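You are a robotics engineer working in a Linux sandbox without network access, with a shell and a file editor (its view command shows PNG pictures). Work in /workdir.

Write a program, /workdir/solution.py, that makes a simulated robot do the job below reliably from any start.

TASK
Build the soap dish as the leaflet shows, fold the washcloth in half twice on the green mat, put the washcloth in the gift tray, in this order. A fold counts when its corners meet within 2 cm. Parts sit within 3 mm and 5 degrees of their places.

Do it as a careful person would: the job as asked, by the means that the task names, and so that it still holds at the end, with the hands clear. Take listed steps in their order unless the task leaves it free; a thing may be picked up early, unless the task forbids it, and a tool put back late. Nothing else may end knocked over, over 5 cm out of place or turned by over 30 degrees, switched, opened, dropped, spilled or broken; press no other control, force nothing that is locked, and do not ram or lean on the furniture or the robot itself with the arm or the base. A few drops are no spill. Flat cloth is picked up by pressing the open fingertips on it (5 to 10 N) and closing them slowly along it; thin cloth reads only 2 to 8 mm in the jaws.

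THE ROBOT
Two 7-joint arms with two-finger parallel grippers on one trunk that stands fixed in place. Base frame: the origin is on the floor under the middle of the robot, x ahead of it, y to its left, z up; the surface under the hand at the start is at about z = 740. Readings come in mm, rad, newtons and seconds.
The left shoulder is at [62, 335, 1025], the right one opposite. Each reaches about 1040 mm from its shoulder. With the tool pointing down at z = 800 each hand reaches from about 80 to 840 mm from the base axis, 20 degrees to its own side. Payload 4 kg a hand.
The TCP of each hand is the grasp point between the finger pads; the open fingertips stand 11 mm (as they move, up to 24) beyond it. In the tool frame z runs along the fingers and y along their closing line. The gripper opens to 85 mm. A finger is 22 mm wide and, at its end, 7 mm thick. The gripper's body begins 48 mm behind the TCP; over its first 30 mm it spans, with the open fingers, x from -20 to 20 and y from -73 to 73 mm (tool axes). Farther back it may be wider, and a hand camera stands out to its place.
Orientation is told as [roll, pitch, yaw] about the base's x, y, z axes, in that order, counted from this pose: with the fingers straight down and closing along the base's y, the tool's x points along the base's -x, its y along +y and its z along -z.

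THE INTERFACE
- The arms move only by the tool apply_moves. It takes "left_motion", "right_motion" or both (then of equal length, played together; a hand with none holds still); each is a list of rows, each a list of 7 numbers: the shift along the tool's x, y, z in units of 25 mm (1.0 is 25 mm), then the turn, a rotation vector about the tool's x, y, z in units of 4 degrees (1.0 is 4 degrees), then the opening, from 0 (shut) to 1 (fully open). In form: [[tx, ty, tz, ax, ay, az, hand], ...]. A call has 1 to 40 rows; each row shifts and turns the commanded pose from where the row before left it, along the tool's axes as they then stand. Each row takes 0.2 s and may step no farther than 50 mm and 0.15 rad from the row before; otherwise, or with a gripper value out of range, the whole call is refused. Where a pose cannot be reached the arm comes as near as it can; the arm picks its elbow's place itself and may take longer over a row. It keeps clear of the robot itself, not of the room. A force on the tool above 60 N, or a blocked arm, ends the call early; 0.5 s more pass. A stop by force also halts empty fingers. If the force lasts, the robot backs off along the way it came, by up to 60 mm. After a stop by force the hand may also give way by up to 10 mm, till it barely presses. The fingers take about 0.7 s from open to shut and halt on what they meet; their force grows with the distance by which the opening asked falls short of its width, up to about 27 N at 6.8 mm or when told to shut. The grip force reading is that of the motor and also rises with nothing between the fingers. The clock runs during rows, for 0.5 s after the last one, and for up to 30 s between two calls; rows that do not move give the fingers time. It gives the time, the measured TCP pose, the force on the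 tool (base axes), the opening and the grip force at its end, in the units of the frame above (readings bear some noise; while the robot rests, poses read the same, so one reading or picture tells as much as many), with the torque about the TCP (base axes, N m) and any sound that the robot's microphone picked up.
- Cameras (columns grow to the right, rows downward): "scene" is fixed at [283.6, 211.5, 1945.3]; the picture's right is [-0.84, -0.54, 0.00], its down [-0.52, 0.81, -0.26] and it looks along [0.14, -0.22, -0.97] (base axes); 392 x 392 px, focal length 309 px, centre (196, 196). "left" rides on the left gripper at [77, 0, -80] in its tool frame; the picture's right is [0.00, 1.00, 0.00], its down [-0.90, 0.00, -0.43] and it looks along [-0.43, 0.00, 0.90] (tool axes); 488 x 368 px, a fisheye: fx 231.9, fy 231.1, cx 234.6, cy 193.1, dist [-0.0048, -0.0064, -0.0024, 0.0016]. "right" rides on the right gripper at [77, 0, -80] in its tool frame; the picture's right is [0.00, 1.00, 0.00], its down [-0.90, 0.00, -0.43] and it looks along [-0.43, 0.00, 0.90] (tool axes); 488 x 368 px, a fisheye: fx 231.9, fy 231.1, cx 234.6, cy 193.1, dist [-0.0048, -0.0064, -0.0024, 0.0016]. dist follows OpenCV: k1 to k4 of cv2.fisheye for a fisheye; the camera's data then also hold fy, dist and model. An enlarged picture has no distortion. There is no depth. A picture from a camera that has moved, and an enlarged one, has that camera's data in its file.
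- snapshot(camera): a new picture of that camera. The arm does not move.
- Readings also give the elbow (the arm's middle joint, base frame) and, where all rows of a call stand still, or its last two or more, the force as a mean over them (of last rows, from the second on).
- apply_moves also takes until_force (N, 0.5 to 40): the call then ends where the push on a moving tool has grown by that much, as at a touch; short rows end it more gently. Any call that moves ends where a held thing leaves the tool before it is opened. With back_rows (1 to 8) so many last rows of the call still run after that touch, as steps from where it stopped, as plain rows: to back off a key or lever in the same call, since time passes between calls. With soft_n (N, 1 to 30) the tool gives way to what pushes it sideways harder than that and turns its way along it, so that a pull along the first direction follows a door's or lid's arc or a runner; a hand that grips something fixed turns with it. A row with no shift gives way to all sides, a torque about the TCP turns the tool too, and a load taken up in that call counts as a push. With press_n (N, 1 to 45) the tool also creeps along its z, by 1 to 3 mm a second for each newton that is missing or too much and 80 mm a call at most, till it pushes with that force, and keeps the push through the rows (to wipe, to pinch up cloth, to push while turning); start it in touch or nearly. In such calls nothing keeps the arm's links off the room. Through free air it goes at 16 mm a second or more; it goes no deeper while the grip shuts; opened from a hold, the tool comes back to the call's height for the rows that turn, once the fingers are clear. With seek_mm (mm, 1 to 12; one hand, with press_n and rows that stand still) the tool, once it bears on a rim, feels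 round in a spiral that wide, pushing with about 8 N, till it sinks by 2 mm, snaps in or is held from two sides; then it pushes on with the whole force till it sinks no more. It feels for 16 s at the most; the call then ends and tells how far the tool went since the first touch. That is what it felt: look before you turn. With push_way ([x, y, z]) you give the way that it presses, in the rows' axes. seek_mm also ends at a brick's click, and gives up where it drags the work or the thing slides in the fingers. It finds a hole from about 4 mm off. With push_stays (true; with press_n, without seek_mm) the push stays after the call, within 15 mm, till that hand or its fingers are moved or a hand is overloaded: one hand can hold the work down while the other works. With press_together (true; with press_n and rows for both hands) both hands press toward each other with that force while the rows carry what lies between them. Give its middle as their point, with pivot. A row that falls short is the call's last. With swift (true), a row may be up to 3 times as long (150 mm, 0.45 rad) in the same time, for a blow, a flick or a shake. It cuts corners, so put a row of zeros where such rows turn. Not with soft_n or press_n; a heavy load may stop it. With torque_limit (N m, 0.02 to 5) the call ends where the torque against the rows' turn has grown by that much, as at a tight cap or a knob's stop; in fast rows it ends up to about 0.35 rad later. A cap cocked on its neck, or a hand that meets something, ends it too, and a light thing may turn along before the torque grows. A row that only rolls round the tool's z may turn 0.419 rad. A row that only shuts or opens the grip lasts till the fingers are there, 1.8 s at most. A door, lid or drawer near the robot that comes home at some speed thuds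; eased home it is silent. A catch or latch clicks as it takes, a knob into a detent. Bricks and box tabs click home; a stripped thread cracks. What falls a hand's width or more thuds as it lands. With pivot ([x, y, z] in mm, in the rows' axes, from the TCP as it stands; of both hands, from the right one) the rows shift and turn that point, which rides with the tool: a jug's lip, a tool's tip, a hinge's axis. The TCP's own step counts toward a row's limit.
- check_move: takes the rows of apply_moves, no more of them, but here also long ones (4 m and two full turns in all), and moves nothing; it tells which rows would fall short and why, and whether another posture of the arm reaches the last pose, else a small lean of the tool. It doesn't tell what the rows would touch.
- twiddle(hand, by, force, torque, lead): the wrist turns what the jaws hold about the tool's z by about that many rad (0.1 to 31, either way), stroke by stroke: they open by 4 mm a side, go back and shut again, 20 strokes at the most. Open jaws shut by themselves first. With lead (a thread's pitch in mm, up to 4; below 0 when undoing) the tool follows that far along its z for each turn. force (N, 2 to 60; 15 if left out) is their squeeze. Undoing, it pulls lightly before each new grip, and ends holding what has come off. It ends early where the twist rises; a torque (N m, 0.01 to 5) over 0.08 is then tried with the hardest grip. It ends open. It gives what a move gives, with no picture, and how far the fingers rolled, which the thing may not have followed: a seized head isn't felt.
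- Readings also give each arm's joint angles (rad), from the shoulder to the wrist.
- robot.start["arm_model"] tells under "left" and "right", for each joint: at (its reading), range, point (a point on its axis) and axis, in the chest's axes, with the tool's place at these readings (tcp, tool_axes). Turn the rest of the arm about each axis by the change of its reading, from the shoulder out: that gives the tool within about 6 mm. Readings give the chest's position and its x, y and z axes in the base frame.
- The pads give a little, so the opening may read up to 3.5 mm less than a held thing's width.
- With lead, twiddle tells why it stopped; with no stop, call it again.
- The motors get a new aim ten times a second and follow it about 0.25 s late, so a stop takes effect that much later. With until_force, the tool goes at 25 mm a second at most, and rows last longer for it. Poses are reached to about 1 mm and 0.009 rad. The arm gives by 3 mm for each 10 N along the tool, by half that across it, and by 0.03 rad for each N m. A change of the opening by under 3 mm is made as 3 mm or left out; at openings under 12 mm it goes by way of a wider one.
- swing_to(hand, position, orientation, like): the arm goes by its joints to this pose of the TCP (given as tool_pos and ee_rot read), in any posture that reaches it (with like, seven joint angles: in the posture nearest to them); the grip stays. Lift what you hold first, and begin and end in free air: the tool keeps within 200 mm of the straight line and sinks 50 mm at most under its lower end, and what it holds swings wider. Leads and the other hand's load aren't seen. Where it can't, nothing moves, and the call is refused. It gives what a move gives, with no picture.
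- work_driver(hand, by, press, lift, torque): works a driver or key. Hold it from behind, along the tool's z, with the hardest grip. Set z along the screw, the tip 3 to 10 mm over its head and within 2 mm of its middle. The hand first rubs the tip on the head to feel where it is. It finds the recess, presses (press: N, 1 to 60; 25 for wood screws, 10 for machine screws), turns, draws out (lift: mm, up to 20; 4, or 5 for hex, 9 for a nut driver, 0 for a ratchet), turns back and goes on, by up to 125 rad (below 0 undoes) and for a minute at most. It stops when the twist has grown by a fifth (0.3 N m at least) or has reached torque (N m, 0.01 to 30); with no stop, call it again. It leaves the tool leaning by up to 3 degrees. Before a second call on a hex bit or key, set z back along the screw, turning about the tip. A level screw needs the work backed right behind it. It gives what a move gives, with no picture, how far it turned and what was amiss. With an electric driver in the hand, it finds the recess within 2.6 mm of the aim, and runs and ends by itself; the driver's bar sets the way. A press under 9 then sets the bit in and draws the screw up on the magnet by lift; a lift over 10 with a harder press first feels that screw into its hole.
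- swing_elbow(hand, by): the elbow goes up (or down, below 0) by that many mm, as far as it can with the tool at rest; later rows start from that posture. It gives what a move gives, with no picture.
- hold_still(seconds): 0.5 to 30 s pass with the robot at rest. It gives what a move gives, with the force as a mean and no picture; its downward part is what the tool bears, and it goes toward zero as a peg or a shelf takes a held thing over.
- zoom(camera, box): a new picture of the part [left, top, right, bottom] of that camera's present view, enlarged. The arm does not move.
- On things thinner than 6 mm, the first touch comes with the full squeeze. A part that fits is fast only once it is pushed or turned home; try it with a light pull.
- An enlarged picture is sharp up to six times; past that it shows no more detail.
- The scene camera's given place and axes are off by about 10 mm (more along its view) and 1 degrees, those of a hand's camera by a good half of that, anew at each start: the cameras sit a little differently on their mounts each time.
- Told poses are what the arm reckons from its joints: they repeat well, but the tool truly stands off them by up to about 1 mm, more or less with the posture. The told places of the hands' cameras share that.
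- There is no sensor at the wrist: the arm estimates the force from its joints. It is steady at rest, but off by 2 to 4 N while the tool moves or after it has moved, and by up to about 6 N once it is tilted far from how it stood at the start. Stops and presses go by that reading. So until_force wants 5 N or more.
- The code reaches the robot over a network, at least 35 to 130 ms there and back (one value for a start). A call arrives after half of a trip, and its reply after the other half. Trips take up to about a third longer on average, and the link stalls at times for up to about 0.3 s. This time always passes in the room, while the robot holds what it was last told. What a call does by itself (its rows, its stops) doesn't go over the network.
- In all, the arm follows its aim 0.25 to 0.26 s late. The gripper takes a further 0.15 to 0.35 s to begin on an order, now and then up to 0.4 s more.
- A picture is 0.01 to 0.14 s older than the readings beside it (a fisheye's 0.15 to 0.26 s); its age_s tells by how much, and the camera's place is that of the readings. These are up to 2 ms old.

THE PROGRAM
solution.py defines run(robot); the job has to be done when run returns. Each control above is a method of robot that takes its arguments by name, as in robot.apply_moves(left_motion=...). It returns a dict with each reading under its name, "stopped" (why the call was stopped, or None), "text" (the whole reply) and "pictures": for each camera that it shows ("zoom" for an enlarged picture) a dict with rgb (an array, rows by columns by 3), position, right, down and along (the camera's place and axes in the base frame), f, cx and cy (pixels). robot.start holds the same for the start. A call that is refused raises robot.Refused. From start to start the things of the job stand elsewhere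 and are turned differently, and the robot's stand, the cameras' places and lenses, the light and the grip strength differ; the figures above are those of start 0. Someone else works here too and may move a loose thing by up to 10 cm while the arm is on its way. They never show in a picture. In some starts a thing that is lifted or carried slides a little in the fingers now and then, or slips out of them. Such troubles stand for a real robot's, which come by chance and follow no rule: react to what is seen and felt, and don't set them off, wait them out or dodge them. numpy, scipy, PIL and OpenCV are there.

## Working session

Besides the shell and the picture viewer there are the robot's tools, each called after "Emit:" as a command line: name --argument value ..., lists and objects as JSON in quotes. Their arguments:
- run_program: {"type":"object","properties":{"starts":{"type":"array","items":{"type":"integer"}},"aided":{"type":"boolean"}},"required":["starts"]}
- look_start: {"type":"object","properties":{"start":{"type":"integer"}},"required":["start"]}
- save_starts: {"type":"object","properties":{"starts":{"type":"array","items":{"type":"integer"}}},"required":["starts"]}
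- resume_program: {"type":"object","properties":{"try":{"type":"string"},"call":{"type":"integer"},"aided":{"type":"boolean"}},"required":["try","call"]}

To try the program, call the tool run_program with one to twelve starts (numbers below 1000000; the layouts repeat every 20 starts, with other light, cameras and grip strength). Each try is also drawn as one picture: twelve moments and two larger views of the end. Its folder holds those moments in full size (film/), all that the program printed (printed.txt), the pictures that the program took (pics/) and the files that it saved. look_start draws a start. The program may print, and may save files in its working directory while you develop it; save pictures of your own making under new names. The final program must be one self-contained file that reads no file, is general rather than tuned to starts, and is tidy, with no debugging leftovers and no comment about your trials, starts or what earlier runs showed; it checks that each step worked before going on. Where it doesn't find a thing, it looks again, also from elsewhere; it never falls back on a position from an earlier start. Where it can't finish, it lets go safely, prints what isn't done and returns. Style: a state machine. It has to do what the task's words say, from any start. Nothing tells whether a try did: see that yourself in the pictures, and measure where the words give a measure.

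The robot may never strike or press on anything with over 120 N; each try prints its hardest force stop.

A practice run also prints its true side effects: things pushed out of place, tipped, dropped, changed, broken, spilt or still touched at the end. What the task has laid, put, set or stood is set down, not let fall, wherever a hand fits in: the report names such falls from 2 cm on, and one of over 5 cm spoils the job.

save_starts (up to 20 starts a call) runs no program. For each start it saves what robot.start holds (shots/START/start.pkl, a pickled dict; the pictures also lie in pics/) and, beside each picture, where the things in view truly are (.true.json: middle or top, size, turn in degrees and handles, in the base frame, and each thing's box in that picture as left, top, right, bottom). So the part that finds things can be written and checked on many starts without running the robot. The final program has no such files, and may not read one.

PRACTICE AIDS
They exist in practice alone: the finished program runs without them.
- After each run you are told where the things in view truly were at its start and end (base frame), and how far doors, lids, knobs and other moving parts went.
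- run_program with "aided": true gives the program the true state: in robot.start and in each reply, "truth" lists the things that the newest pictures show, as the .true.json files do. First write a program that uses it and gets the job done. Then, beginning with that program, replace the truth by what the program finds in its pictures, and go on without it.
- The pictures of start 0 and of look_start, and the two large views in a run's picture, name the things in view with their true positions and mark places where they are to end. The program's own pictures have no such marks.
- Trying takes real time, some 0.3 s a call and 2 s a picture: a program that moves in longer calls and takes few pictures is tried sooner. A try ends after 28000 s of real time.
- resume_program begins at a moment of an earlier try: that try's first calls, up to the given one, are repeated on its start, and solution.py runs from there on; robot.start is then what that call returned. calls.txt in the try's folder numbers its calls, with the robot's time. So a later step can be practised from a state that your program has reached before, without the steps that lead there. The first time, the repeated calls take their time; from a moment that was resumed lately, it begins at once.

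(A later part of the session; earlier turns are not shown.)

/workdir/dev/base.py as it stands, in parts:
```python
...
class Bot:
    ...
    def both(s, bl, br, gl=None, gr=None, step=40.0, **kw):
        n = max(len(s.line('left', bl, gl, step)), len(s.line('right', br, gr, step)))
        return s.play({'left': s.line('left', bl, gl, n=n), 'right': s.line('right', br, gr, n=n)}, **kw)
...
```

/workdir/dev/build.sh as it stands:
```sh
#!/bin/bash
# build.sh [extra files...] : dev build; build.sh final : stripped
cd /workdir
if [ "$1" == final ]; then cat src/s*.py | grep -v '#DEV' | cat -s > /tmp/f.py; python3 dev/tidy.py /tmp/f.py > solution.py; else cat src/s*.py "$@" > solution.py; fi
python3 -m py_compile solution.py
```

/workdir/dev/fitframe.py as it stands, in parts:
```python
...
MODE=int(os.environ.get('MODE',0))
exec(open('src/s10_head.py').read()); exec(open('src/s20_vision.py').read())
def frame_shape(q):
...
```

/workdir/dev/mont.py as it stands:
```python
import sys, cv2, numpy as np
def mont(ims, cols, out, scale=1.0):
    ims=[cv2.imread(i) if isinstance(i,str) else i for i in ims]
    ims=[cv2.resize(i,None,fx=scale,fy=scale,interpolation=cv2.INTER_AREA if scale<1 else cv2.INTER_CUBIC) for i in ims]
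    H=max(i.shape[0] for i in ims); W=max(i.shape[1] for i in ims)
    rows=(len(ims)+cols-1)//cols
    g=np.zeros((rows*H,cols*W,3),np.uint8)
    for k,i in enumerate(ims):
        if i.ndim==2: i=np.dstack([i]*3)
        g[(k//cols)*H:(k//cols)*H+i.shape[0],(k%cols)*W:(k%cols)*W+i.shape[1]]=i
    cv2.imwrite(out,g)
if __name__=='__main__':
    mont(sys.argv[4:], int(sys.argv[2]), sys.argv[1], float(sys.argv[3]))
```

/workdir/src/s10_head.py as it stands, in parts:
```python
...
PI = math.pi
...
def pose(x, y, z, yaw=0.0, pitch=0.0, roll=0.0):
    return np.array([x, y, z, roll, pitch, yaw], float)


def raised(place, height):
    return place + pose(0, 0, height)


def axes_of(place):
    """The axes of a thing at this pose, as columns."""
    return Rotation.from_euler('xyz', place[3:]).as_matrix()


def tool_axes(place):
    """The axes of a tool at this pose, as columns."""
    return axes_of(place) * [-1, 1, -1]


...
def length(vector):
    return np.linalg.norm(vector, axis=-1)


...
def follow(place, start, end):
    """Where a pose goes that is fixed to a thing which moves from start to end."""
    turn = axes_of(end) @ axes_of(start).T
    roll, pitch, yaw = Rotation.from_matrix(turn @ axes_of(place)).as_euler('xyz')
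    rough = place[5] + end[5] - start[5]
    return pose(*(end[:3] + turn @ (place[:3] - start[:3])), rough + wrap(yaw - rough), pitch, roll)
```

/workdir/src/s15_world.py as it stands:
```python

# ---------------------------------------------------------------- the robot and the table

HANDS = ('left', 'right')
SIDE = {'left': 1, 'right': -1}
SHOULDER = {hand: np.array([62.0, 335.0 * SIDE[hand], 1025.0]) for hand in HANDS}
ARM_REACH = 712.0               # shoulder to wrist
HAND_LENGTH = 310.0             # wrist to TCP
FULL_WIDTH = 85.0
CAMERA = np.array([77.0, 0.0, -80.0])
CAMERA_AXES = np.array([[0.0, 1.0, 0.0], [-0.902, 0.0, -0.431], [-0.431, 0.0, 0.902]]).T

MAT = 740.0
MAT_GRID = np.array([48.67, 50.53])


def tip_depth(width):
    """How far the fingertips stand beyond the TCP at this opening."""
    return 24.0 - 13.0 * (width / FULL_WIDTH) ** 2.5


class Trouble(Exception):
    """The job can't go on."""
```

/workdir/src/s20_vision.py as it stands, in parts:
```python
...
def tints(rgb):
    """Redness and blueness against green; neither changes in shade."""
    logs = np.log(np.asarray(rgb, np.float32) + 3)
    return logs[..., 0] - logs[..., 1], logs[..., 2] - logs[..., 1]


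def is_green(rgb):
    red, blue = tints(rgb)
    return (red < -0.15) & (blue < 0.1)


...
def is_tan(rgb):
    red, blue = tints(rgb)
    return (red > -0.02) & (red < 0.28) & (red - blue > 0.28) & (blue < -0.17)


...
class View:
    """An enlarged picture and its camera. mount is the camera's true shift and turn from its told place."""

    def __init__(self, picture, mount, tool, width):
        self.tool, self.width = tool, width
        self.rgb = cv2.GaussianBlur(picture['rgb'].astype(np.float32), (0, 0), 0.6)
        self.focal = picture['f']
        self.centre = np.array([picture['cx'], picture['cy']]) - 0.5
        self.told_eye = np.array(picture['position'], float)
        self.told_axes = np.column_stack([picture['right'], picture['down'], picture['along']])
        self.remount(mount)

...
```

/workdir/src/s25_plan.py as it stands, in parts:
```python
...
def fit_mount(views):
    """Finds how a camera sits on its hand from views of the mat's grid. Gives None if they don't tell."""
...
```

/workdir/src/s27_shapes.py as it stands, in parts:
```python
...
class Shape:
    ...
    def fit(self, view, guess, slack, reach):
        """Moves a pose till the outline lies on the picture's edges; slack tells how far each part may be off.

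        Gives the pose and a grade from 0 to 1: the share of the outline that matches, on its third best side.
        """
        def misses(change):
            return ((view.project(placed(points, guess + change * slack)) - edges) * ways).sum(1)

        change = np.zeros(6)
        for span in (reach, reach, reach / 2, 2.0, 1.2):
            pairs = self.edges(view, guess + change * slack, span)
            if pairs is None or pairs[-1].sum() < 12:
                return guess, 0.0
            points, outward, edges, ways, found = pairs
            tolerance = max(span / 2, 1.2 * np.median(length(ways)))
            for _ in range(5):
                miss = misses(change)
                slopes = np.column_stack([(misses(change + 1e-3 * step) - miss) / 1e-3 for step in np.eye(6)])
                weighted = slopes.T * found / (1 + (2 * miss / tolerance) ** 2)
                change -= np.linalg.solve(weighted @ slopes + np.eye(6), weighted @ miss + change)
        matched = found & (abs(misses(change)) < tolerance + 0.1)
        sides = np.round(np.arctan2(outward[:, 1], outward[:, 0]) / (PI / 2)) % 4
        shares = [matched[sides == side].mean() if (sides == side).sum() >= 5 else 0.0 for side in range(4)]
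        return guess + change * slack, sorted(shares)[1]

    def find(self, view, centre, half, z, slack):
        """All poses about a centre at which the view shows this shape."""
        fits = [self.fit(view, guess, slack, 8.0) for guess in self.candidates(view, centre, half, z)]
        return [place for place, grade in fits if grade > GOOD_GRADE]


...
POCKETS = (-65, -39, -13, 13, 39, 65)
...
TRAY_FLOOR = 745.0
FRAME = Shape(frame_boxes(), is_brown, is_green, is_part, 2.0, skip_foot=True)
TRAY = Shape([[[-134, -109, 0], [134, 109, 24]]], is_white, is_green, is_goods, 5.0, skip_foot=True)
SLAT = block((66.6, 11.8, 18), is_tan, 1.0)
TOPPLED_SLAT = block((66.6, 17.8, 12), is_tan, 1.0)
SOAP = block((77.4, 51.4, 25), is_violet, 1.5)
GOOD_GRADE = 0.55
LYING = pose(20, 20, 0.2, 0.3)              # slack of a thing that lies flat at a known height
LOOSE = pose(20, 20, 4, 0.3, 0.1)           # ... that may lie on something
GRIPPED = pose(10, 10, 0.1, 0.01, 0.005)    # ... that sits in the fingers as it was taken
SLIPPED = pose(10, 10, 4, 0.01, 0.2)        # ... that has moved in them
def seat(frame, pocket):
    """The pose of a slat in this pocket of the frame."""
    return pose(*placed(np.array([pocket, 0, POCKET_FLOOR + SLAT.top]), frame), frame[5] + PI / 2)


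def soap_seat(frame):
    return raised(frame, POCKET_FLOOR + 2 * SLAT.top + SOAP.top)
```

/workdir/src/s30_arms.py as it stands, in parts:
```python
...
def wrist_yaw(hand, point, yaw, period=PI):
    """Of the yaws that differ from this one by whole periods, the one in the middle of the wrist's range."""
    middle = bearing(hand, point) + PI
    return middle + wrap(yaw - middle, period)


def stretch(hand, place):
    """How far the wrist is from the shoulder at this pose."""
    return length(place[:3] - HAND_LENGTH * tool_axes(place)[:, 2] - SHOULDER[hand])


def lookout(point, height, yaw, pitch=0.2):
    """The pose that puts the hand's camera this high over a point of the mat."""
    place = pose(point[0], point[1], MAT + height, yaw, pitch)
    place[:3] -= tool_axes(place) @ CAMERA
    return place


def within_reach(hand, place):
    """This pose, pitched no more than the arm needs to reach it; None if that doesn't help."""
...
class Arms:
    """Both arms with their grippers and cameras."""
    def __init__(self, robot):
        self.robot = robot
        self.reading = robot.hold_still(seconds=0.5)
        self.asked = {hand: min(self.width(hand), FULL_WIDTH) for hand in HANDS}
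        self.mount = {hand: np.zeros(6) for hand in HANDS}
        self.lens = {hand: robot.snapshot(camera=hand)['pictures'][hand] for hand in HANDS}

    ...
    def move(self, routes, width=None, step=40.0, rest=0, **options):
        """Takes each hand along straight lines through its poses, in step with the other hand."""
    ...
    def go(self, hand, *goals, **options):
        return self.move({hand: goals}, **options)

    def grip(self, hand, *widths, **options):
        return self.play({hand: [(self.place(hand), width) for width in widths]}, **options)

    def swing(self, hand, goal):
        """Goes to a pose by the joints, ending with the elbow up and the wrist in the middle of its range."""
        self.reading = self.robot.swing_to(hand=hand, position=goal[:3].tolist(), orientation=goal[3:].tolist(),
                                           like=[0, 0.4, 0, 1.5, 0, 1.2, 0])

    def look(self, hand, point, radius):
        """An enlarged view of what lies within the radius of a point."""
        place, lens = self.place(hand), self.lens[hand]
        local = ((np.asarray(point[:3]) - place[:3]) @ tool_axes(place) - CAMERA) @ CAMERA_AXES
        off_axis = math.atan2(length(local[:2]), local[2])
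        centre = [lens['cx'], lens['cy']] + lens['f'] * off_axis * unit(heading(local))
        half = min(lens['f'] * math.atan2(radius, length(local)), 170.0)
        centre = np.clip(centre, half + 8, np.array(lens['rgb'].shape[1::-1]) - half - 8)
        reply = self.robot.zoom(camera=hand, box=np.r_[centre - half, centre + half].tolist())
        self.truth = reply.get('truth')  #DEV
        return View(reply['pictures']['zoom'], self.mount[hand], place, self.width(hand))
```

View /workdir/v/a.png

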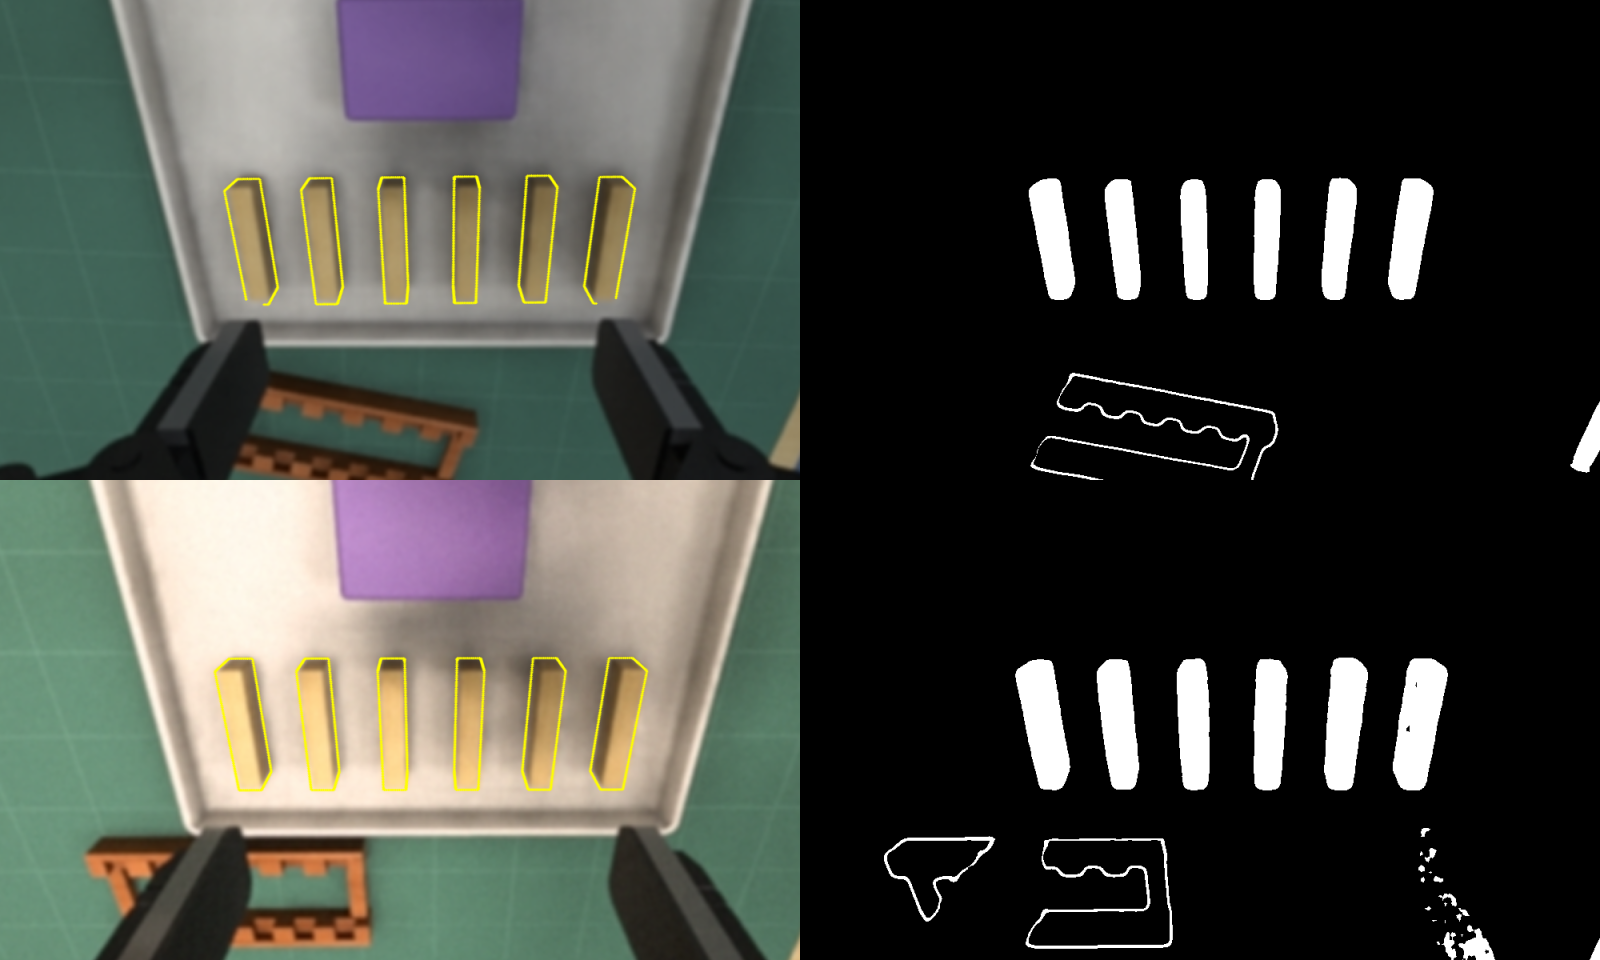

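```bash
cd /workdir && python3 - <<'EOF'
s=open('src/s20_vision.py').read()
s=s.replace("(red - blue > 0.28) & (blue < -0.17)","(red - blue > 0.26) & (blue < -0.15) & (rgb[..., 1] > 30)")
s=s.replace('''def __init__(self, picture, mount, tool, width):''','''def __init__(self, picture, mount, gains, tool, width):''').replace("(0, 0), 0.6)","(0, 0), 0.6) * gains")
s=s.replace('''    """An enlarged picture and its camera. mount is the camera's true shift and turn from its told place."""''','''    """An enlarged picture with its camera and the gripper before it.

    mount is the camera's true shift and turn from its told place; gains undo its colour cast.
    """''')
open('src/s20_vision.py','w').write(s)
s=open('src/s25_plan.py').read()
s+='''
def fit_gains(views):
    """The factors on red, green and blue that give the mat its plain colour."""
    red, blue = np.median(tints(np.concatenate([view.rgb[is_green(view.rgb)] for view in views])), axis=1)
    return np.exp([MAT_TINT[0] - red, 0, MAT_TINT[1] - blue]).astype(np.float32)

'''
open('src/s25_plan.py','w').write(s)
s=open('src/s15_world.py').read()
s=s.replace("MAT_GRID =","MAT_TINT = (-0.36, -0.13)\nMAT_GRID =")
open('src/s15_world.py','w').write(s)
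s=open('src/s30_arms.py').read()
s=s.replace("self.mount[hand], place,","self.mount[hand], self.gains[hand], place,").replace("        self.lens = {","        self.gains = {hand: np.ones(3, np.float32) for hand in HANDS}\n        self.lens = {")
open('src/s30_arms.py','w').write(s)
s=open('src/s27_shapes.py').read()
s=s.replace("if grade > GOOD_GRADE]","if grade > 0.35]").replace("1.2 * np.median(length(ways))","1.8 * np.median(length(ways))")
open('src/s27_shapes.py','w').write(s)
EOF
cat > src/s40_dish.py <<'EOF'

# ---------------------------------------------------------------- the soap dish

READY = {'left': pose(430, 230, 1000, PI), 'right': pose(430, -330, 1000, PI)}
PARKED = {'left': pose(330, 400, 1000, PI), 'right': pose(330, -400, 1000, PI)}
CARRY = 776.0                   # a part's underside clears the tray's rim and the other parts


class DishStates:
    """The states that build the dish, all with the right hand. Each returns the next state."""

    def scan(self, spots, height):
        """Views from over these spots, one after the other."""
        arms = self.arms
        for spot in spots:
            if stretch('right', lookout(spot, height, PI)) > ARM_REACH + 15 or spot[0] < 340:
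                continue
            self.travel('right', lookout(spot, height, PI), width=FULL_WIDTH, rest=2)
            yield arms.look('right', [*spot, MAT], 1.1 * height)

    def travel(self, hand, goal, **options):
        """Goes to a pose without coming lower on the way than either end."""
        start = self.arms.place(hand)
        top = max(start[2], goal[2])
        corners = [raised(start, min(top - start[2], 40)), raised(goal, min(top - goal[2], 40)), goal]
        route = [place for place, before in zip(corners, [start] + corners) if length(place - before) > 0.01]
        return self.arms.go(hand, *(route or [goal]), **options)

    def locate(self, shape, near):
        """Finds the frame or the tray on the mat, looking first where it was last seen."""
        spots = ([] if near is None else [near[:2]]) + [(x, y) for x in (560, 400, 700) for y in (-280, -80, -450)]
        for view in self.scan(spots, 340 if shape is TRAY else 280):
            found = shape.find(view, view.eye, 330, MAT, LYING)
            if found:
                return found[0]
        raise Trouble('the tray was not found' if shape is TRAY else 'the frame was not found')

    def refit_frame(self, view):
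        frame, grade = FRAME.fit(view, self.frame, LYING, 5.0)
        print('    frame', (frame - self.frame)[[0, 1, 2]].round(1), 'grade %.2f' % grade)  #DEV
        if grade > GOOD_GRADE:
            self.frame = frame
        return grade > GOOD_GRADE

    def is_seated(self, view, pocket):
        goal = seat(self.frame, pocket)
        slat, grade = SLAT.fit(view, goal, LYING, 2.5)
        if grade > 0.2: print('    seated?', pocket, ((slat - goal)[:3] @ axes_of(goal)).round(1), '%.2f' % grade)  #DEV
        return grade > GOOD_GRADE and length(slat[:2] - goal[:2]) < 1.8 and abs(slat[5] - goal[5]) < 0.04

    def frame_yaw(self):
        """The tool's yaw for looking at the frame and for setting slats in it."""
        return wrist_yaw('right', self.frame, self.frame[5] + PI / 2)

    def inspect_dish(self):
        """Looks at the frame from close by and goes on with whatever it lacks."""
        self.travel('right', lookout(self.frame, 190, self.frame_yaw(), 0.1), width=FULL_WIDTH, rest=2)
        view = self.arms.look('right', raised(self.frame, 20), 115)
        if not self.refit_frame(view):
            self.frame = self.locate(FRAME, self.frame)
            return self.inspect_dish
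        goal = soap_seat(self.frame)
        soap, grade = SOAP.fit(view, goal, LYING, 10.0)
        if grade > GOOD_GRADE and not self.empty:
            print('    soap', (soap - goal).round(2), grade)  #DEV
            if length(soap[:2] - goal[:2]) < 2.0 and abs(soap[5] - goal[5]) < 0.05:
                self.done.add('dish')
                return self.find_cloth
            self.soap = soap
            return self.pick_soap
        self.empty = [pocket for pocket in POCKETS if not self.is_seated(view, pocket)]
        return self.pick_slat if self.empty else self.find_soap

    def part_spots(self):
        """Where to look for a loose part: the tray, the frame, then ever farther round them."""
        middle = (self.tray[:2] + self.frame[:2]) / 2
        around = [middle + offset for offset in ([0, 0], [0, 200], [0, -200], [230, 0], [-120, 170], [-120, -170])]
        return [self.tray[:2], self.frame[:2] + [30, 0]] + around

    def find_slats(self):
        seats = [seat(self.frame, pocket) for pocket in POCKETS if pocket not in self.empty]
        for view in self.scan(self.part_spots(), 230):
            found = SLAT.find(view, view.eye, 220, TRAY_FLOOR + 7, LOOSE)
            self.slats = [slat for slat in found if all(length(slat[:2] - other[:2]) > 8 for other in seats)]
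            if self.slats:
                print('    slats', len(self.slats))  #DEV
                return self.pick_slat
        raise Trouble('a slat was not found')

    def close_look(self, shapes, rough, width):
        """Hovers over a part and gives its shape and exact pose, or None if it isn't there any more."""
        hover = pose(*rough[:2], rough[2] + 62, wrist_yaw('right', rough, rough[5]))
        self.travel('right', within_reach('right', hover) if within_reach('right', hover) is not None else hover,
                    width=width, rest=2)
        view = self.arms.look('right', rough, 65)
        fits = [(shape, *shape.fit(view, rough, LOOSE, 7.0)) for shape in shapes]
        shape, place, grade = max(fits, key=lambda fit: fit[2])
        print('    close', [round(f[2], 2) for f in fits], place.round(2))  #DEV
        if grade < GOOD_GRADE:
            return None, None
        floor = min((MAT, TRAY_FLOOR), key=lambda z: abs(place[2] - shape.top - z))
        if abs(place[2] - shape.top - floor) < 3 and abs(place[4]) < 0.06:
            place = shape.fit(view, pose(*place[:2], floor + shape.top, place[5]), LYING, 3.0)[0]
        return shape, place

    def take(self, shape, part, grasp, size):
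        """Goes down round a part, shuts the fingers on it and lifts it. Tells whether they hold it."""
        arms = self.arms
        arms.go('right', raised(grasp, 24), raised(grasp, 14), step=20)
        arms.go('right', grasp, step=4, until_force=8)
        arms.grip('right', 0)
        print('    take', arms.place('right')[2] - grasp[2], arms.width('right'))  #DEV
        if abs(arms.width('right') - size) > 3.5:
            arms.grip('right', min(size + 16, FULL_WIDTH))
            arms.go('right', raised(grasp, 50))
            return False
        self.held, self.held_by = part, arms.place('right')
        arms.go('right', raised(self.held_by, max(CARRY + shape.top - part[2], 15)), step=15, rest=2)
        return self.holds(size)

    def holds(self, size):
        return abs(self.arms.width('right') - size) < 3.5

    def refit_held(self, shape):
        """Measures how the part sits in the fingers now."""
        tool = self.arms.place('right')
        expected = follow(self.held, self.held_by, tool)
        view = self.arms.look('right', expected, shape.boxes.max() + 16)
        place, grade = shape.fit(view, expected, GRIPPED, 4.0)
        print('    held', ((place - expected)[:3] @ axes_of(expected)).round(1), '%.2f' % grade)  #DEV
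        if grade < 0.7:
            place, grade = shape.fit(view, expected, SLIPPED, 14.0)
            print('    slipped', ((place - expected)[:3] @ axes_of(expected)).round(1), place[4].round(2), '%.2f' % grade)  #DEV
        if grade > GOOD_GRADE:
            self.held, self.held_by = place, tool
        return grade > GOOD_GRADE

    def tool_for(self, goal):
        """The tool's pose that brings the held part to the goal, or to the goal turned end for end."""
        tool = follow(self.held_by, self.held, goal)
        return follow(self.held_by, self.held, goal + pose(0, 0, 0, wrist_yaw('right', tool, tool[5]) - tool[5]))

    def pick_slat(self):
        if not self.slats:
            return self.find_slats
        shape, slat = self.close_look([SLAT, TOPPLED_SLAT], self.slats.pop(0), 32)
        if shape is None:
            return self.find_slats
        if shape is TOPPLED_SLAT:
            raise Trouble('toppled')
        grasp = within_reach('right', pose(*slat[:2], slat[2] + 22, wrist_yaw('right', slat, slat[5])))
        if grasp is None:
            raise Trouble('a slat is out of reach')
        grasp[:3] = slat[:3] - 22 * tool_axes(grasp)[:, 2]
        if not self.take(SLAT, slat, grasp, 12):
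            return self.find_slats
        self.refit_held(SLAT)
        return self.set_slat

    def line_up(self, shape, size, goal_in):
        """Brings the held part over its place and looks at both. Gives the tool's pose for setting it down."""
        goal = goal_in(self.frame)
        over = raised(self.tool_for(goal), max(CARRY + shape.top - goal[2], 14))
        self.travel('right', raised(over, 8), step=30)
        self.arms.go('right', over, rest=2)
        if not self.holds(size):
            return None
        while not self.refit_frame(self.arms.look('right', raised(self.frame, 10), 110)):
            raise Trouble('frame moved')
        if not self.refit_held(shape):
            return None
        return self.tool_for(goal_in(self.frame))

    def set_slat(self):
        arms, pocket = self.arms, self.empty[0]
        goal = self.line_up(SLAT, 12, lambda frame: seat(frame, pocket))
        if goal is None:
            return self.put_aside
        print('    correction', (goal - arms.place('right')).round(2))  #DEV
        arms.go('right', raised(goal, 17), raised(goal, 10), step=10)
        arms.go('right', raised(goal, -3), step=1.7, until_force=5)
        print('    short by', (arms.place('right') - goal).round(1)[:3], arms.reading['right_contact_force'])  #DEV
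        if arms.place('right')[2] > goal[2] + 2.5:
            arms.go('right', raised(goal, 20), step=10)
            return self.set_slat
        arms.grip('right', 20)
        arms.go('right', raised(goal, 50), step=15, rest=2)
        view = arms.look('right', raised(self.frame, 20), 110)
        if not (self.refit_frame(view) and self.is_seated(view, pocket)):
            return self.inspect_dish
        self.empty.remove(pocket)
        return self.pick_slat if self.empty else self.inspect_dish

    def put_aside(self):
        raise Trouble('put aside')

    def find_soap(self):
        for view in self.scan(self.part_spots(), 230):
            found = SOAP.find(view, view.eye, 220, TRAY_FLOOR + SOAP.top, LOOSE)
            if found:
                self.soap = found[0]
                return self.pick_soap
        raise Trouble('the soap was not found')

    def pick_soap(self):
        options = [(turn, size, within_reach('right', pose(*self.soap[:2], self.soap[2] + 62, self.soap[5] + turn)))
                   for turn, size in ((0, 52), (PI / 2, 78))]
        options = [option for option in options if option[2] is not None]
        if not options:
            raise Trouble('the soap is out of reach')
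        turn, size, _ = min(options, key=lambda option: abs(option[2][4]))
        shape, soap = self.close_look([SOAP], self.soap, FULL_WIDTH) if turn == 0 else (None, None)
        if soap is None:
            return self.find_soap
        grasp = within_reach('right', pose(*soap[:2], soap[2] + 17, wrist_yaw('right', soap, soap[5] + turn)))
        grasp[:3] = soap[:3] - 16 * tool_axes(grasp)[:, 2]
        self.soap_size = size
        if not self.take(SOAP, soap, grasp, size):
            return self.find_soap
        self.refit_held(SOAP)
        return self.set_soap

    def set_soap(self):
        arms = self.arms
        goal = self.line_up(SOAP, self.soap_size, soap_seat)
        if goal is None:
            return self.put_aside
        arms.go('right', raised(goal, 6), step=10)
        arms.go('right', raised(goal, -4), step=1.7, until_force=5)
        print('    short by', (arms.place('right') - goal).round(1)[:3], arms.reading['right_contact_force'])  #DEV
        arms.grip('right', min(self.soap_size + 12, FULL_WIDTH))
        arms.go('right', raised(goal, 50), step=15)
        return self.inspect_dish

EOF
cat > src/s90_job.py <<'EOF'

# ---------------------------------------------------------------- the job

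STEPS = {'dish': 'build the soap dish', 'folds': 'fold the washcloth twice', 'tray': 'put the washcloth in the tray'}


class Job(DishStates, ClothStates):
    """The state machine: what is known so far, and the states that begin the job."""

    def __init__(self, robot):
        self.arms = Arms(robot)
        self.done = set()
        self.visits = {}
        self.frame = self.tray = self.soap = self.held = self.held_by = None
        self.empty, self.slats = list(POCKETS), []

    def get_ready(self):
        for hand in HANDS:
            self.arms.swing(hand, READY[hand])
        return self.calibrate

    def calibrate(self):
        """Learns each hand camera's mount and colour cast from three views of the mat."""
        arms, views = self.arms, {hand: [] for hand in HANDS}
        ahead = 500 + 60 * self.visits['calibrate'] - 40
        spots = {'left': (ahead, 190), 'right': (ahead, -240)}
        for twist, height in ((-1.4, 240), (0, 330), (1.4, 240)):
            arms.move({hand: [lookout(spots[hand], height, PI + twist * SIDE[hand])] for hand in HANDS},
                      width=FULL_WIDTH, rest=2)
            for hand in HANDS:
                views[hand].append(arms.look(hand, [*spots[hand], MAT], 0.9 * height))
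        mounts = {hand: fit_mount(views[hand]) for hand in HANDS}
        if any(mount is None for mount in mounts.values()):
            return self.calibrate
        arms.mount, arms.gains = mounts, {hand: fit_gains(views[hand]) for hand in HANDS}
        arms.move({'left': [PARKED['left']], 'right': [READY['right']]})
        return self.survey

    def survey(self):
        self.tray = self.locate(TRAY, None)
        self.frame = self.locate(FRAME, self.tray - pose(150, 0, 0))
        return self.inspect_dish

    def run(self):
        state = self.get_ready
        try:
            while state:
                name = state.__name__
                print(name, self.arms.reading['t'])  #DEV
                self.visits[name] = self.visits.get(name, 0) + 1
                if self.visits[name] > 16:
                    raise Trouble('too many tries at ' + name.replace('_', ' '))
                state = state()
        except Trouble as trouble:
            print('Stopped:', trouble)
        for step, words in STEPS.items():
            print('Done:' if step in self.done else 'NOT done:', words)


def run(robot):
    Job(robot).run()
EOF
cat > src/s60_cloth.py <<'EOF'

class ClothStates:
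    def find_cloth(self):
        return None
EOF
cat > dev/hook.py <<'EOF'

import builtins
_log=open('log.txt','w')
def print(*a,**k):
    builtins.print(*a,**k,file=_log,flush=True)
    if str(a[0]).startswith(('Stopped','NOT','RESULT')): builtins.print(*a,**k)
np.set_printoptions(precision=2,suppress=True,linewidth=200)
EOF
dev/build.sh dev/hook.py
```

```text
(no output)
```

Emit:
run_program --starts '[0,2,4,10]' --aided true

```text
start 0: the program ran to its end; ended at 139 s after 113 calls; force stops 0; side effects: dish slat2 is still touched; picture: runs/013_start0/film.png
truly, at the start (base frame, mm): soap dish frame middle [432.0, -258.0, 748.0], turned -102.0 degrees; wooden slat middle [583.0, -214.0, 754.0], turned -177.0 degrees; wooden slat middle [585.0, -252.0, 754.0], turned -177.0 degrees; wooden slat middle [587.0, -290.0, 754.0], turned -177.0 degrees; wooden slat middle [589.0, -328.0, 754.0], turned -177.0 degrees; wooden slat middle [591.0, -366.0, 754.0], turned -177.0 degrees; wooden slat middle [592.0, -404.0, 754.0], turned -177.0 degrees; violet soap bar middle [681.0, -305.0, 757.0], turned -87.0 degrees; washcloth middle [547.0, 248.0, 758.0], its own corners [[599.0, 202.0, 743.0], [500.0, 245.0, 743.0], [451.0, 346.0, 752.0], [683.0, 275.0, 745.0]], 44% lying open; green mat top [734.0, -80.0, 740.0], turned 90.0 degrees; gift tray top [634.0, -307.0, 745.0], turned -87.0 degrees; gift tray middle [634.0, -307.0, 752.0], turned -87.0 degrees; wing nut middle [661.0, -650.0, 758.0], turned -180.0 degrees
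truly, at the end (base frame, mm): soap dish frame middle [432.0, -267.0, 748.0], turned -102.0 degrees; wooden slat middle [435.0, -254.0, 759.0], turned 168.0 degrees; wooden slat middle [423.0, -304.0, 759.0], turned 168.0 degrees; wooden slat middle [445.0, -203.0, 785.0], turned 168.0 degrees; wooden slat middle [418.0, -330.0, 759.0], turned 168.0 degrees; wooden slat middle [429.0, -280.0, 759.0], turned 168.0 degrees; wooden slat middle [440.0, -229.0, 759.0], turned 168.0 degrees; violet soap bar middle [681.0, -305.0, 757.0], turned -87.0 degrees; washcloth middle [547.0, 248.0, 758.0], its own corners [[599.0, 202.0, 743.0], [500.0, 245.0, 743.0], [451.0, 346.0, 752.0], [683.0, 275.0, 745.0]], 44% lying open; green mat top [734.0, -80.0, 740.0], turned 90.0 degrees; gift tray top [634.0, -307.0, 745.0], turned -87.0 degrees; gift tray middle [634.0, -307.0, 752.0], turned -87.0 degrees
Stopped: frame moved
NOT done: build the soap dish
NOT done: fold the washcloth twice
NOT done: put the washcloth in the tray

start 2: the program ran to its end; ended at 162 s after 113 calls; force stops 0; side effects: dish slat2 is still touched; picture: runs/013_start2/film.png
truly, at the start (base frame, mm): soap dish frame middle [411.0, -317.0, 748.0], turned -86.0 degrees; wooden slat middle [729.0, -369.0, 754.0], turned 88.0 degrees; wooden slat middle [691.0, -368.0, 754.0], turned 88.0 degrees; wooden slat middle [653.0, -366.0, 754.0], turned 88.0 degrees; wooden slat middle [615.0, -365.0, 754.0], turned 88.0 degrees; wooden slat middle [577.0, -364.0, 754.0], turned 88.0 degrees; wooden slat middle [539.0, -363.0, 754.0], turned 88.0 degrees; violet soap bar middle [631.0, -459.0, 757.0], turned 178.0 degrees; washcloth middle [625.0, 111.0, 760.0], its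 own corners [[663.0, 51.0, 743.0], [581.0, 118.0, 743.0], [564.0, 231.0, 749.0], [749.0, 118.0, 745.0]], 41% lying open; green mat top [734.0, -180.0, 740.0], turned 90.0 degrees; gift tray top [632.0, -412.0, 745.0], turned 178.0 degrees; gift tray middle [632.0, -412.0, 752.0], turned 178.0 degrees; wing nut middle [661.0, -750.0, 758.0], turned -180.0 degrees
truly, at the end (base frame, mm): soap dish frame middle [412.0, -324.0, 748.0], turned -86.0 degrees; wooden slat middle [413.0, -339.0, 760.0], turned -176.0 degrees; wooden slat middle [412.0, -312.0, 759.0], turned -176.0 degrees; wooden slat middle [406.0, -260.0, 785.0], turned -176.0 degrees; wooden slat middle [408.0, -285.0, 759.0], turned -176.0 degrees; wooden slat middle [415.0, -363.0, 759.0], turned -176.0 degrees; wooden slat middle [416.0, -389.0, 759.0], turned -176.0 degrees; violet soap bar middle [631.0, -459.0, 757.0], turned 178.0 degrees; washcloth middle [625.0, 111.0, 760.0], its own corners [[663.0, 51.0, 743.0], [581.0, 118.0, 743.0], [564.0, 231.0, 749.0], [749.0, 118.0, 745.0]], 41% lying open; green mat top [734.0, -180.0, 740.0], turned 90.0 degrees; gift tray top [632.0, -412.0, 745.0], turned 178.0 degrees; gift tray middle [632.0, -412.0, 752.0], turned 178.0 degrees
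Stopped: frame moved
NOT done: build the soap dish
NOT done: fold the washcloth twice
NOT done: put the washcloth in the tray

start 4: the program ran to its end; ended at 169 s after 160 calls; force stops 0; side effects: dish slat2 is still touched; picture: runs/013_start4/film.png
truly, at the start (base frame, mm): soap dish frame middle [507.0, -84.0, 748.0], turned -89.0 degrees; wooden slat middle [628.0, -110.0, 754.0], turned -180.0 degrees; wooden slat middle [628.0, -148.0, 754.0], turned -180.0 degrees; wooden slat middle [628.0, -186.0, 754.0], turned -180.0 degrees; wooden slat middle [628.0, -224.0, 754.0], turned -180.0 degrees; wooden slat middle [628.0, -262.0, 754.0], turned -180.0 degrees; wooden slat middle [628.0, -300.0, 754.0], turned -180.0 degrees; violet soap bar middle [721.0, -205.0, 757.0], turned -90.0 degrees; washcloth middle [626.0, 342.0, 759.0], its own corners [[645.0, 274.0, 743.0], [563.0, 369.0, 744.0], [589.0, 466.0, 743.0], [735.0, 295.0, 744.0]], 37% lying open; green mat top [784.0, 20.0, 740.0], turned 90.0 degrees; gift tray top [674.0, -205.0, 745.0], turned -90.0 degrees; gift tray middle [674.0, -205.0, 752.0], turned -90.0 degrees
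truly, at the end (base frame, mm): soap dish frame middle [490.0, -88.0, 748.0], turned -84.0 degrees; wooden slat middle [496.0, -152.0, 759.0], turned -174.0 degrees; wooden slat middle [493.0, -126.0, 759.0], turned -174.0 degrees; wooden slat middle [492.0, -101.0, 775.0], turned -174.0 degrees; wooden slat middle [628.0, -224.0, 754.0], turned -180.0 degrees; wooden slat middle [628.0, -262.0, 754.0], turned -180.0 degrees; wooden slat middle [628.0, -300.0, 754.0], turned -180.0 degrees; violet soap bar middle [721.0, -205.0, 757.0], turned -90.0 degrees; washcloth middle [626.0, 342.0, 759.0], its own corners [[645.0, 274.0, 743.0], [563.0, 369.0, 744.0], [589.0, 466.0, 743.0], [735.0, 295.0, 744.0]], 37% lying open; green mat top [784.0, 20.0, 740.0], turned 90.0 degrees; gift tray top [674.0, -205.0, 745.0], turned -90.0 degrees; gift tray middle [674.0, -205.0, 752.0], turned -90.0 degrees
Stopped: too many tries at set slat
NOT done: build the soap dish
NOT done: fold the washcloth twice
NOT done: put the washcloth in the tray

start 10: the program ran to its end; ended at 144 s after 117 calls; force stops 0; side effects: dish slat2 is still touched; picture: runs/013_start10/film.png
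truly, at the start (base frame, mm): soap dish frame middle [537.0, -375.0, 748.0], turned -96.0 degrees; wooden slat middle [673.0, -272.0, 754.0], turned -175.0 degrees; wooden slat middle [676.0, -309.0, 754.0], turned -175.0 degrees; wooden slat middle [680.0, -347.0, 754.0], turned -175.0 degrees; wooden slat middle [683.0, -385.0, 754.0], turned -175.0 degrees; wooden slat middle [686.0, -423.0, 754.0], turned -175.0 degrees; wooden slat middle [689.0, -461.0, 754.0], turned -175.0 degrees; violet soap bar middle [774.0, -358.0, 757.0], turned -85.0 degrees; washcloth middle [702.0, 209.0, 760.0], its own corners [[723.0, 136.0, 743.0], [650.0, 234.0, 743.0], [668.0, 335.0, 743.0], [809.0, 149.0, 744.0]], 40% lying open; green mat top [834.0, -130.0, 740.0], turned 90.0 degrees; gift tray top [727.0, -362.0, 745.0], turned -85.0 degrees; gift tray middle [727.0, -362.0, 752.0], turned -85.0 degrees
truly, at the end (base frame, mm): soap dish frame middle [536.0, -385.0, 748.0], turned -95.0 degrees; wooden slat middle [537.0, -372.0, 759.0], turned 175.0 degrees; wooden slat middle [530.0, -449.0, 759.0], turned 175.0 degrees; wooden slat middle [542.0, -321.0, 786.0], turned 175.0 degrees; wooden slat middle [535.0, -398.0, 759.0], turned 175.0 degrees; wooden slat middle [539.0, -346.0, 759.0], turned 175.0 degrees; wooden slat middle [533.0, -424.0, 759.0], turned 175.0 degrees; violet soap bar middle [774.0, -358.0, 757.0], turned -85.0 degrees; washcloth middle [702.0, 209.0, 760.0], its own corners [[723.0, 136.0, 743.0], [650.0, 234.0, 743.0], [668.0, 335.0, 743.0], [809.0, 149.0, 744.0]], 40% lying open; green mat top [834.0, -130.0, 740.0], turned 90.0 degrees; gift tray top [727.0, -362.0, 745.0], turned -85.0 degrees; gift tray middle [727.0, -362.0,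 752.0], turned -85.0 degrees; wing nut middle [761.0, -700.0, 758.0], turned -180.0 degrees
Stopped: frame moved
NOT done: build the soap dish
NOT done: fold the washcloth twice
NOT done: put the washcloth in the tray
```

```bash
cd /workdir && head -75 runs/013_start0/log.txt; echo; sed -n 30,62p runs/013_start4/log.txt
```

```text
get_ready 1.1
calibrate 17.3
mount [-0.76 -2.99 -7.43] [-0.24  0.26 -0.1 ] 667 0.18
mount [  1.18   1.68 -12.17] [ 0.44 -0.56  0.35] 518 0.18
survey 31.9
inspect_dish 35.7
    frame [ 0.5 -0.3 -0. ] grade 1.00
pick_slat 38.4
find_slats 38.4
    slats 6
pick_slat 40.9
    close [np.float64(1.0), np.float64(0.0)] [ 587.86 -328.58  752.41    0.     -0.02    0.05]
    take 0.7350515801235815 11.9
    held [-0.4  0.8 -0. ] 0.95
set_slat 48.6
    frame [-0.4  0.1 -0. ] grade 0.99
    held [ 0.5  0.  -0. ] 1.00
    correction [ -1.63  -0.06 -25.65  -0.    -0.    -0.  ]
    short by [ 0.8  0.4 -0.2] [0.1, -0.4, 2.0]
    frame [ 0.4  0.  -0.2] grade 1.00
    seated? -65 [1.  0.1 0. ] 0.82
pick_slat 58.2
    close [np.float64(1.0), np.float64(0.0)] [ 583.9  -252.66  751.68    0.     -0.      0.05]
    take -0.4680636143012862 11.9
    held [ 0.2 -0.3 -0. ] 0.94
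set_slat 66.0
    frame [ 0.1  0.2 -0. ] grade 0.94
    held [ 0.3 -0.2 -0. ] 1.00
    correction [  0.07   0.79 -26.06   0.     0.    -0.  ]
    short by [ 0.1 -0.1  0.5] [-0.3, -0.4, 2.1]
    frame [-1.  -2.5 -0.1] grade 0.98
    seated? -39 [0.6 0.2 0. ] 0.83
pick_slat 75.7
    close [np.float64(1.0), np.float64(0.0)] [ 588.99 -366.51  751.88    0.     -0.01    0.04]
    take 1.2332254119298796 11.9
    held [ 0.2 -0.8 -0. ] 0.95
set_slat 83.4
    frame [ 0.2  0.2 -0. ] grade 0.89
    held [ 0.3 -0.1 -0. ] 1.00
    correction [ -0.35  -0.12 -25.75   0.     0.01   0.01]
    short by [ 1.1 -0.6  0.5] [-0.7, 0.1, 1.3]
    frame [-0.4 -2.3 -0.1] grade 0.89
    seated? -13 [-0.8 -0.4  0. ] 0.84
pick_slat 93.4
    close [np.float64(1.0), np.float64(0.0)] [ 582.39 -214.42  751.7     0.      0.01    0.05]
    take 0.1367020992996686 11.9
    held [ 0.  -0.3 -0. ] 0.94
set_slat 101.1
    frame [ 0.   0.1 -0.1] grade 0.83
    held [ 0.2 -0.1 -0. ] 1.00
    correction [  0.41  -0.11 -25.46  -0.     0.01  -0.  ]
    short by [ 0.5 -0.4  1. ] [-1.0, -1.5, 1.2]
    frame [-0.7 -2.4 -0. ] grade 0.79
    seated? 13 [ 0.  -0.4 -0. ] 0.87
pick_slat 110.7
    close [np.float64(1.0), np.float64(0.0)] [ 590.8  -404.2   751.28    0.      0.      0.05]
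    take 0.05131376216195349 11.9
    held [-0.5 -1.   0. ] 1.00
set_slat 118.4
    frame [-0.2 -0.3  0. ] grade 0.64
    held [0.4 0.3 0. ] 0.97
    correction [ -1.28  -0.91 -26.89  -0.     0.     0.  ]
    short by [ 0.2  0.  -2.6] [0.1, 0.0, 1.1]
    frame [ 0.9 -1.3 -0.1] grade 0.82
    seated? 39 [-0.4  0.1 -0. ] 0.88
pick_slat 128.6
    close [np.float64(1.0), np.float64(0.0)] [ 586.   -290.41  752.86    0.     -0.02    0.05]
    take 0.6298365188051775 11.9
    held [-0.4 -0.8 -0. ] 1.00
set_slat 135.9
    frame [-0.3  0.2  0.1] grade 0.37
Stopped: frame moved
NOT done: build the soap dish
NOT done: fold the washcloth twice
NOT done: put the washcloth in the tray

    short by [0.4 0.4 0.2] [-0.5, -1.2, 2.1]
    frame [-0.3 -0.6 -0.1] grade 0.96
    seated? -39 [ 0.1 -0.3  0. ] 0.79
pick_slat 74.5
    close [np.float64(1.0), np.float64(0.0)] [ 627.84 -187.06  752.16    0.     -0.01    0.  ]
    take 0.23421784007268798 12.0
    held [-0.1 -2.  -0. ] 0.93
set_slat 81.6
    frame [-0.   0.1 -0. ] grade 0.75
    held [-0.3  0.3  0. ] 0.67
    slipped [0.8 0.2 3.1] 0.01 0.78
    correction [ -0.3    0.3  -29.26   0.     0.01  -0.01]
    short by [0.2 0.4 3.9] [0.4, -1.8, 1.2]
set_slat 89.3
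    frame [-1.2  0.3 -0.1] grade 0.81
    held [ 0.1 -0.5  0. ] 0.76
    correction [ -2.03   0.29 -26.42   0.     0.01   0.  ]
    short by [ 0.  -1.2  3.9] [-0.2, -0.1, 3.0]
set_slat 95.8
    frame [-0.8 -0.3  0. ] grade 0.88
    held [0.2 0.6 0. ] 0.78
    correction [ -1.05  -0.66 -25.98  -0.    -0.    -0.  ]
    short by [-0.1  0.2  3.8] [0.0, -0.7, 3.2]
set_slat 101.9
    frame [-1.5  0.  -0. ] grade 0.80
    held [-0.1 -0.1  0. ] 0.75
    correction [ -0.75   0.52 -25.8    0.     0.01   0.01]
    short by [-0.3 -0.5  3.9] [0.4, -0.1, 3.5]
set_slat 108.0
    frame [-1.3 -0.   0. ] grade 0.88
    held [-0.   0.3  0. ] 1.00
    correction [ -1.17  -0.76 -25.97  -0.    -0.     0.01]
    short by [-0.2 -0.5  3.9] [0.1, -1.5, 2.4]
```

```bash
cd /workdir && ls runs/013_start0/pics/*zoom.png | tail -3; ls runs/013_start4/pics/*zoom.png | sed -n 20,32p; python3 dev/mont.py v/a.png 3 1.0 $(ls runs/013_start0/pics/*zoom.png | tail -1) $(ls runs/013_start10/pics/*zoom.png | tail -1) $(ls runs/013_start4/pics/*zoom.png | sed -n 21,24p)
```

```text
runs/013_start0/pics/125_zoom.png
runs/013_start0/pics/131_zoom.png
runs/013_start0/pics/134_zoom.png
runs/013_start4/pics/066_zoom.png
runs/013_start4/pics/068_zoom.png
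runs/013_start4/pics/074_zoom.png
runs/013_start4/pics/077_zoom.png
runs/013_start4/pics/078_zoom.png
runs/013_start4/pics/086_zoom.png
runs/013_start4/pics/087_zoom.png
runs/013_start4/pics/094_zoom.png
runs/013_start4/pics/095_zoom.png
runs/013_start4/pics/102_zoom.png
runs/013_start4/pics/103_zoom.png
runs/013_start4/pics/110_zoom.png
runs/013_start4/pics/111_zoom.png
```

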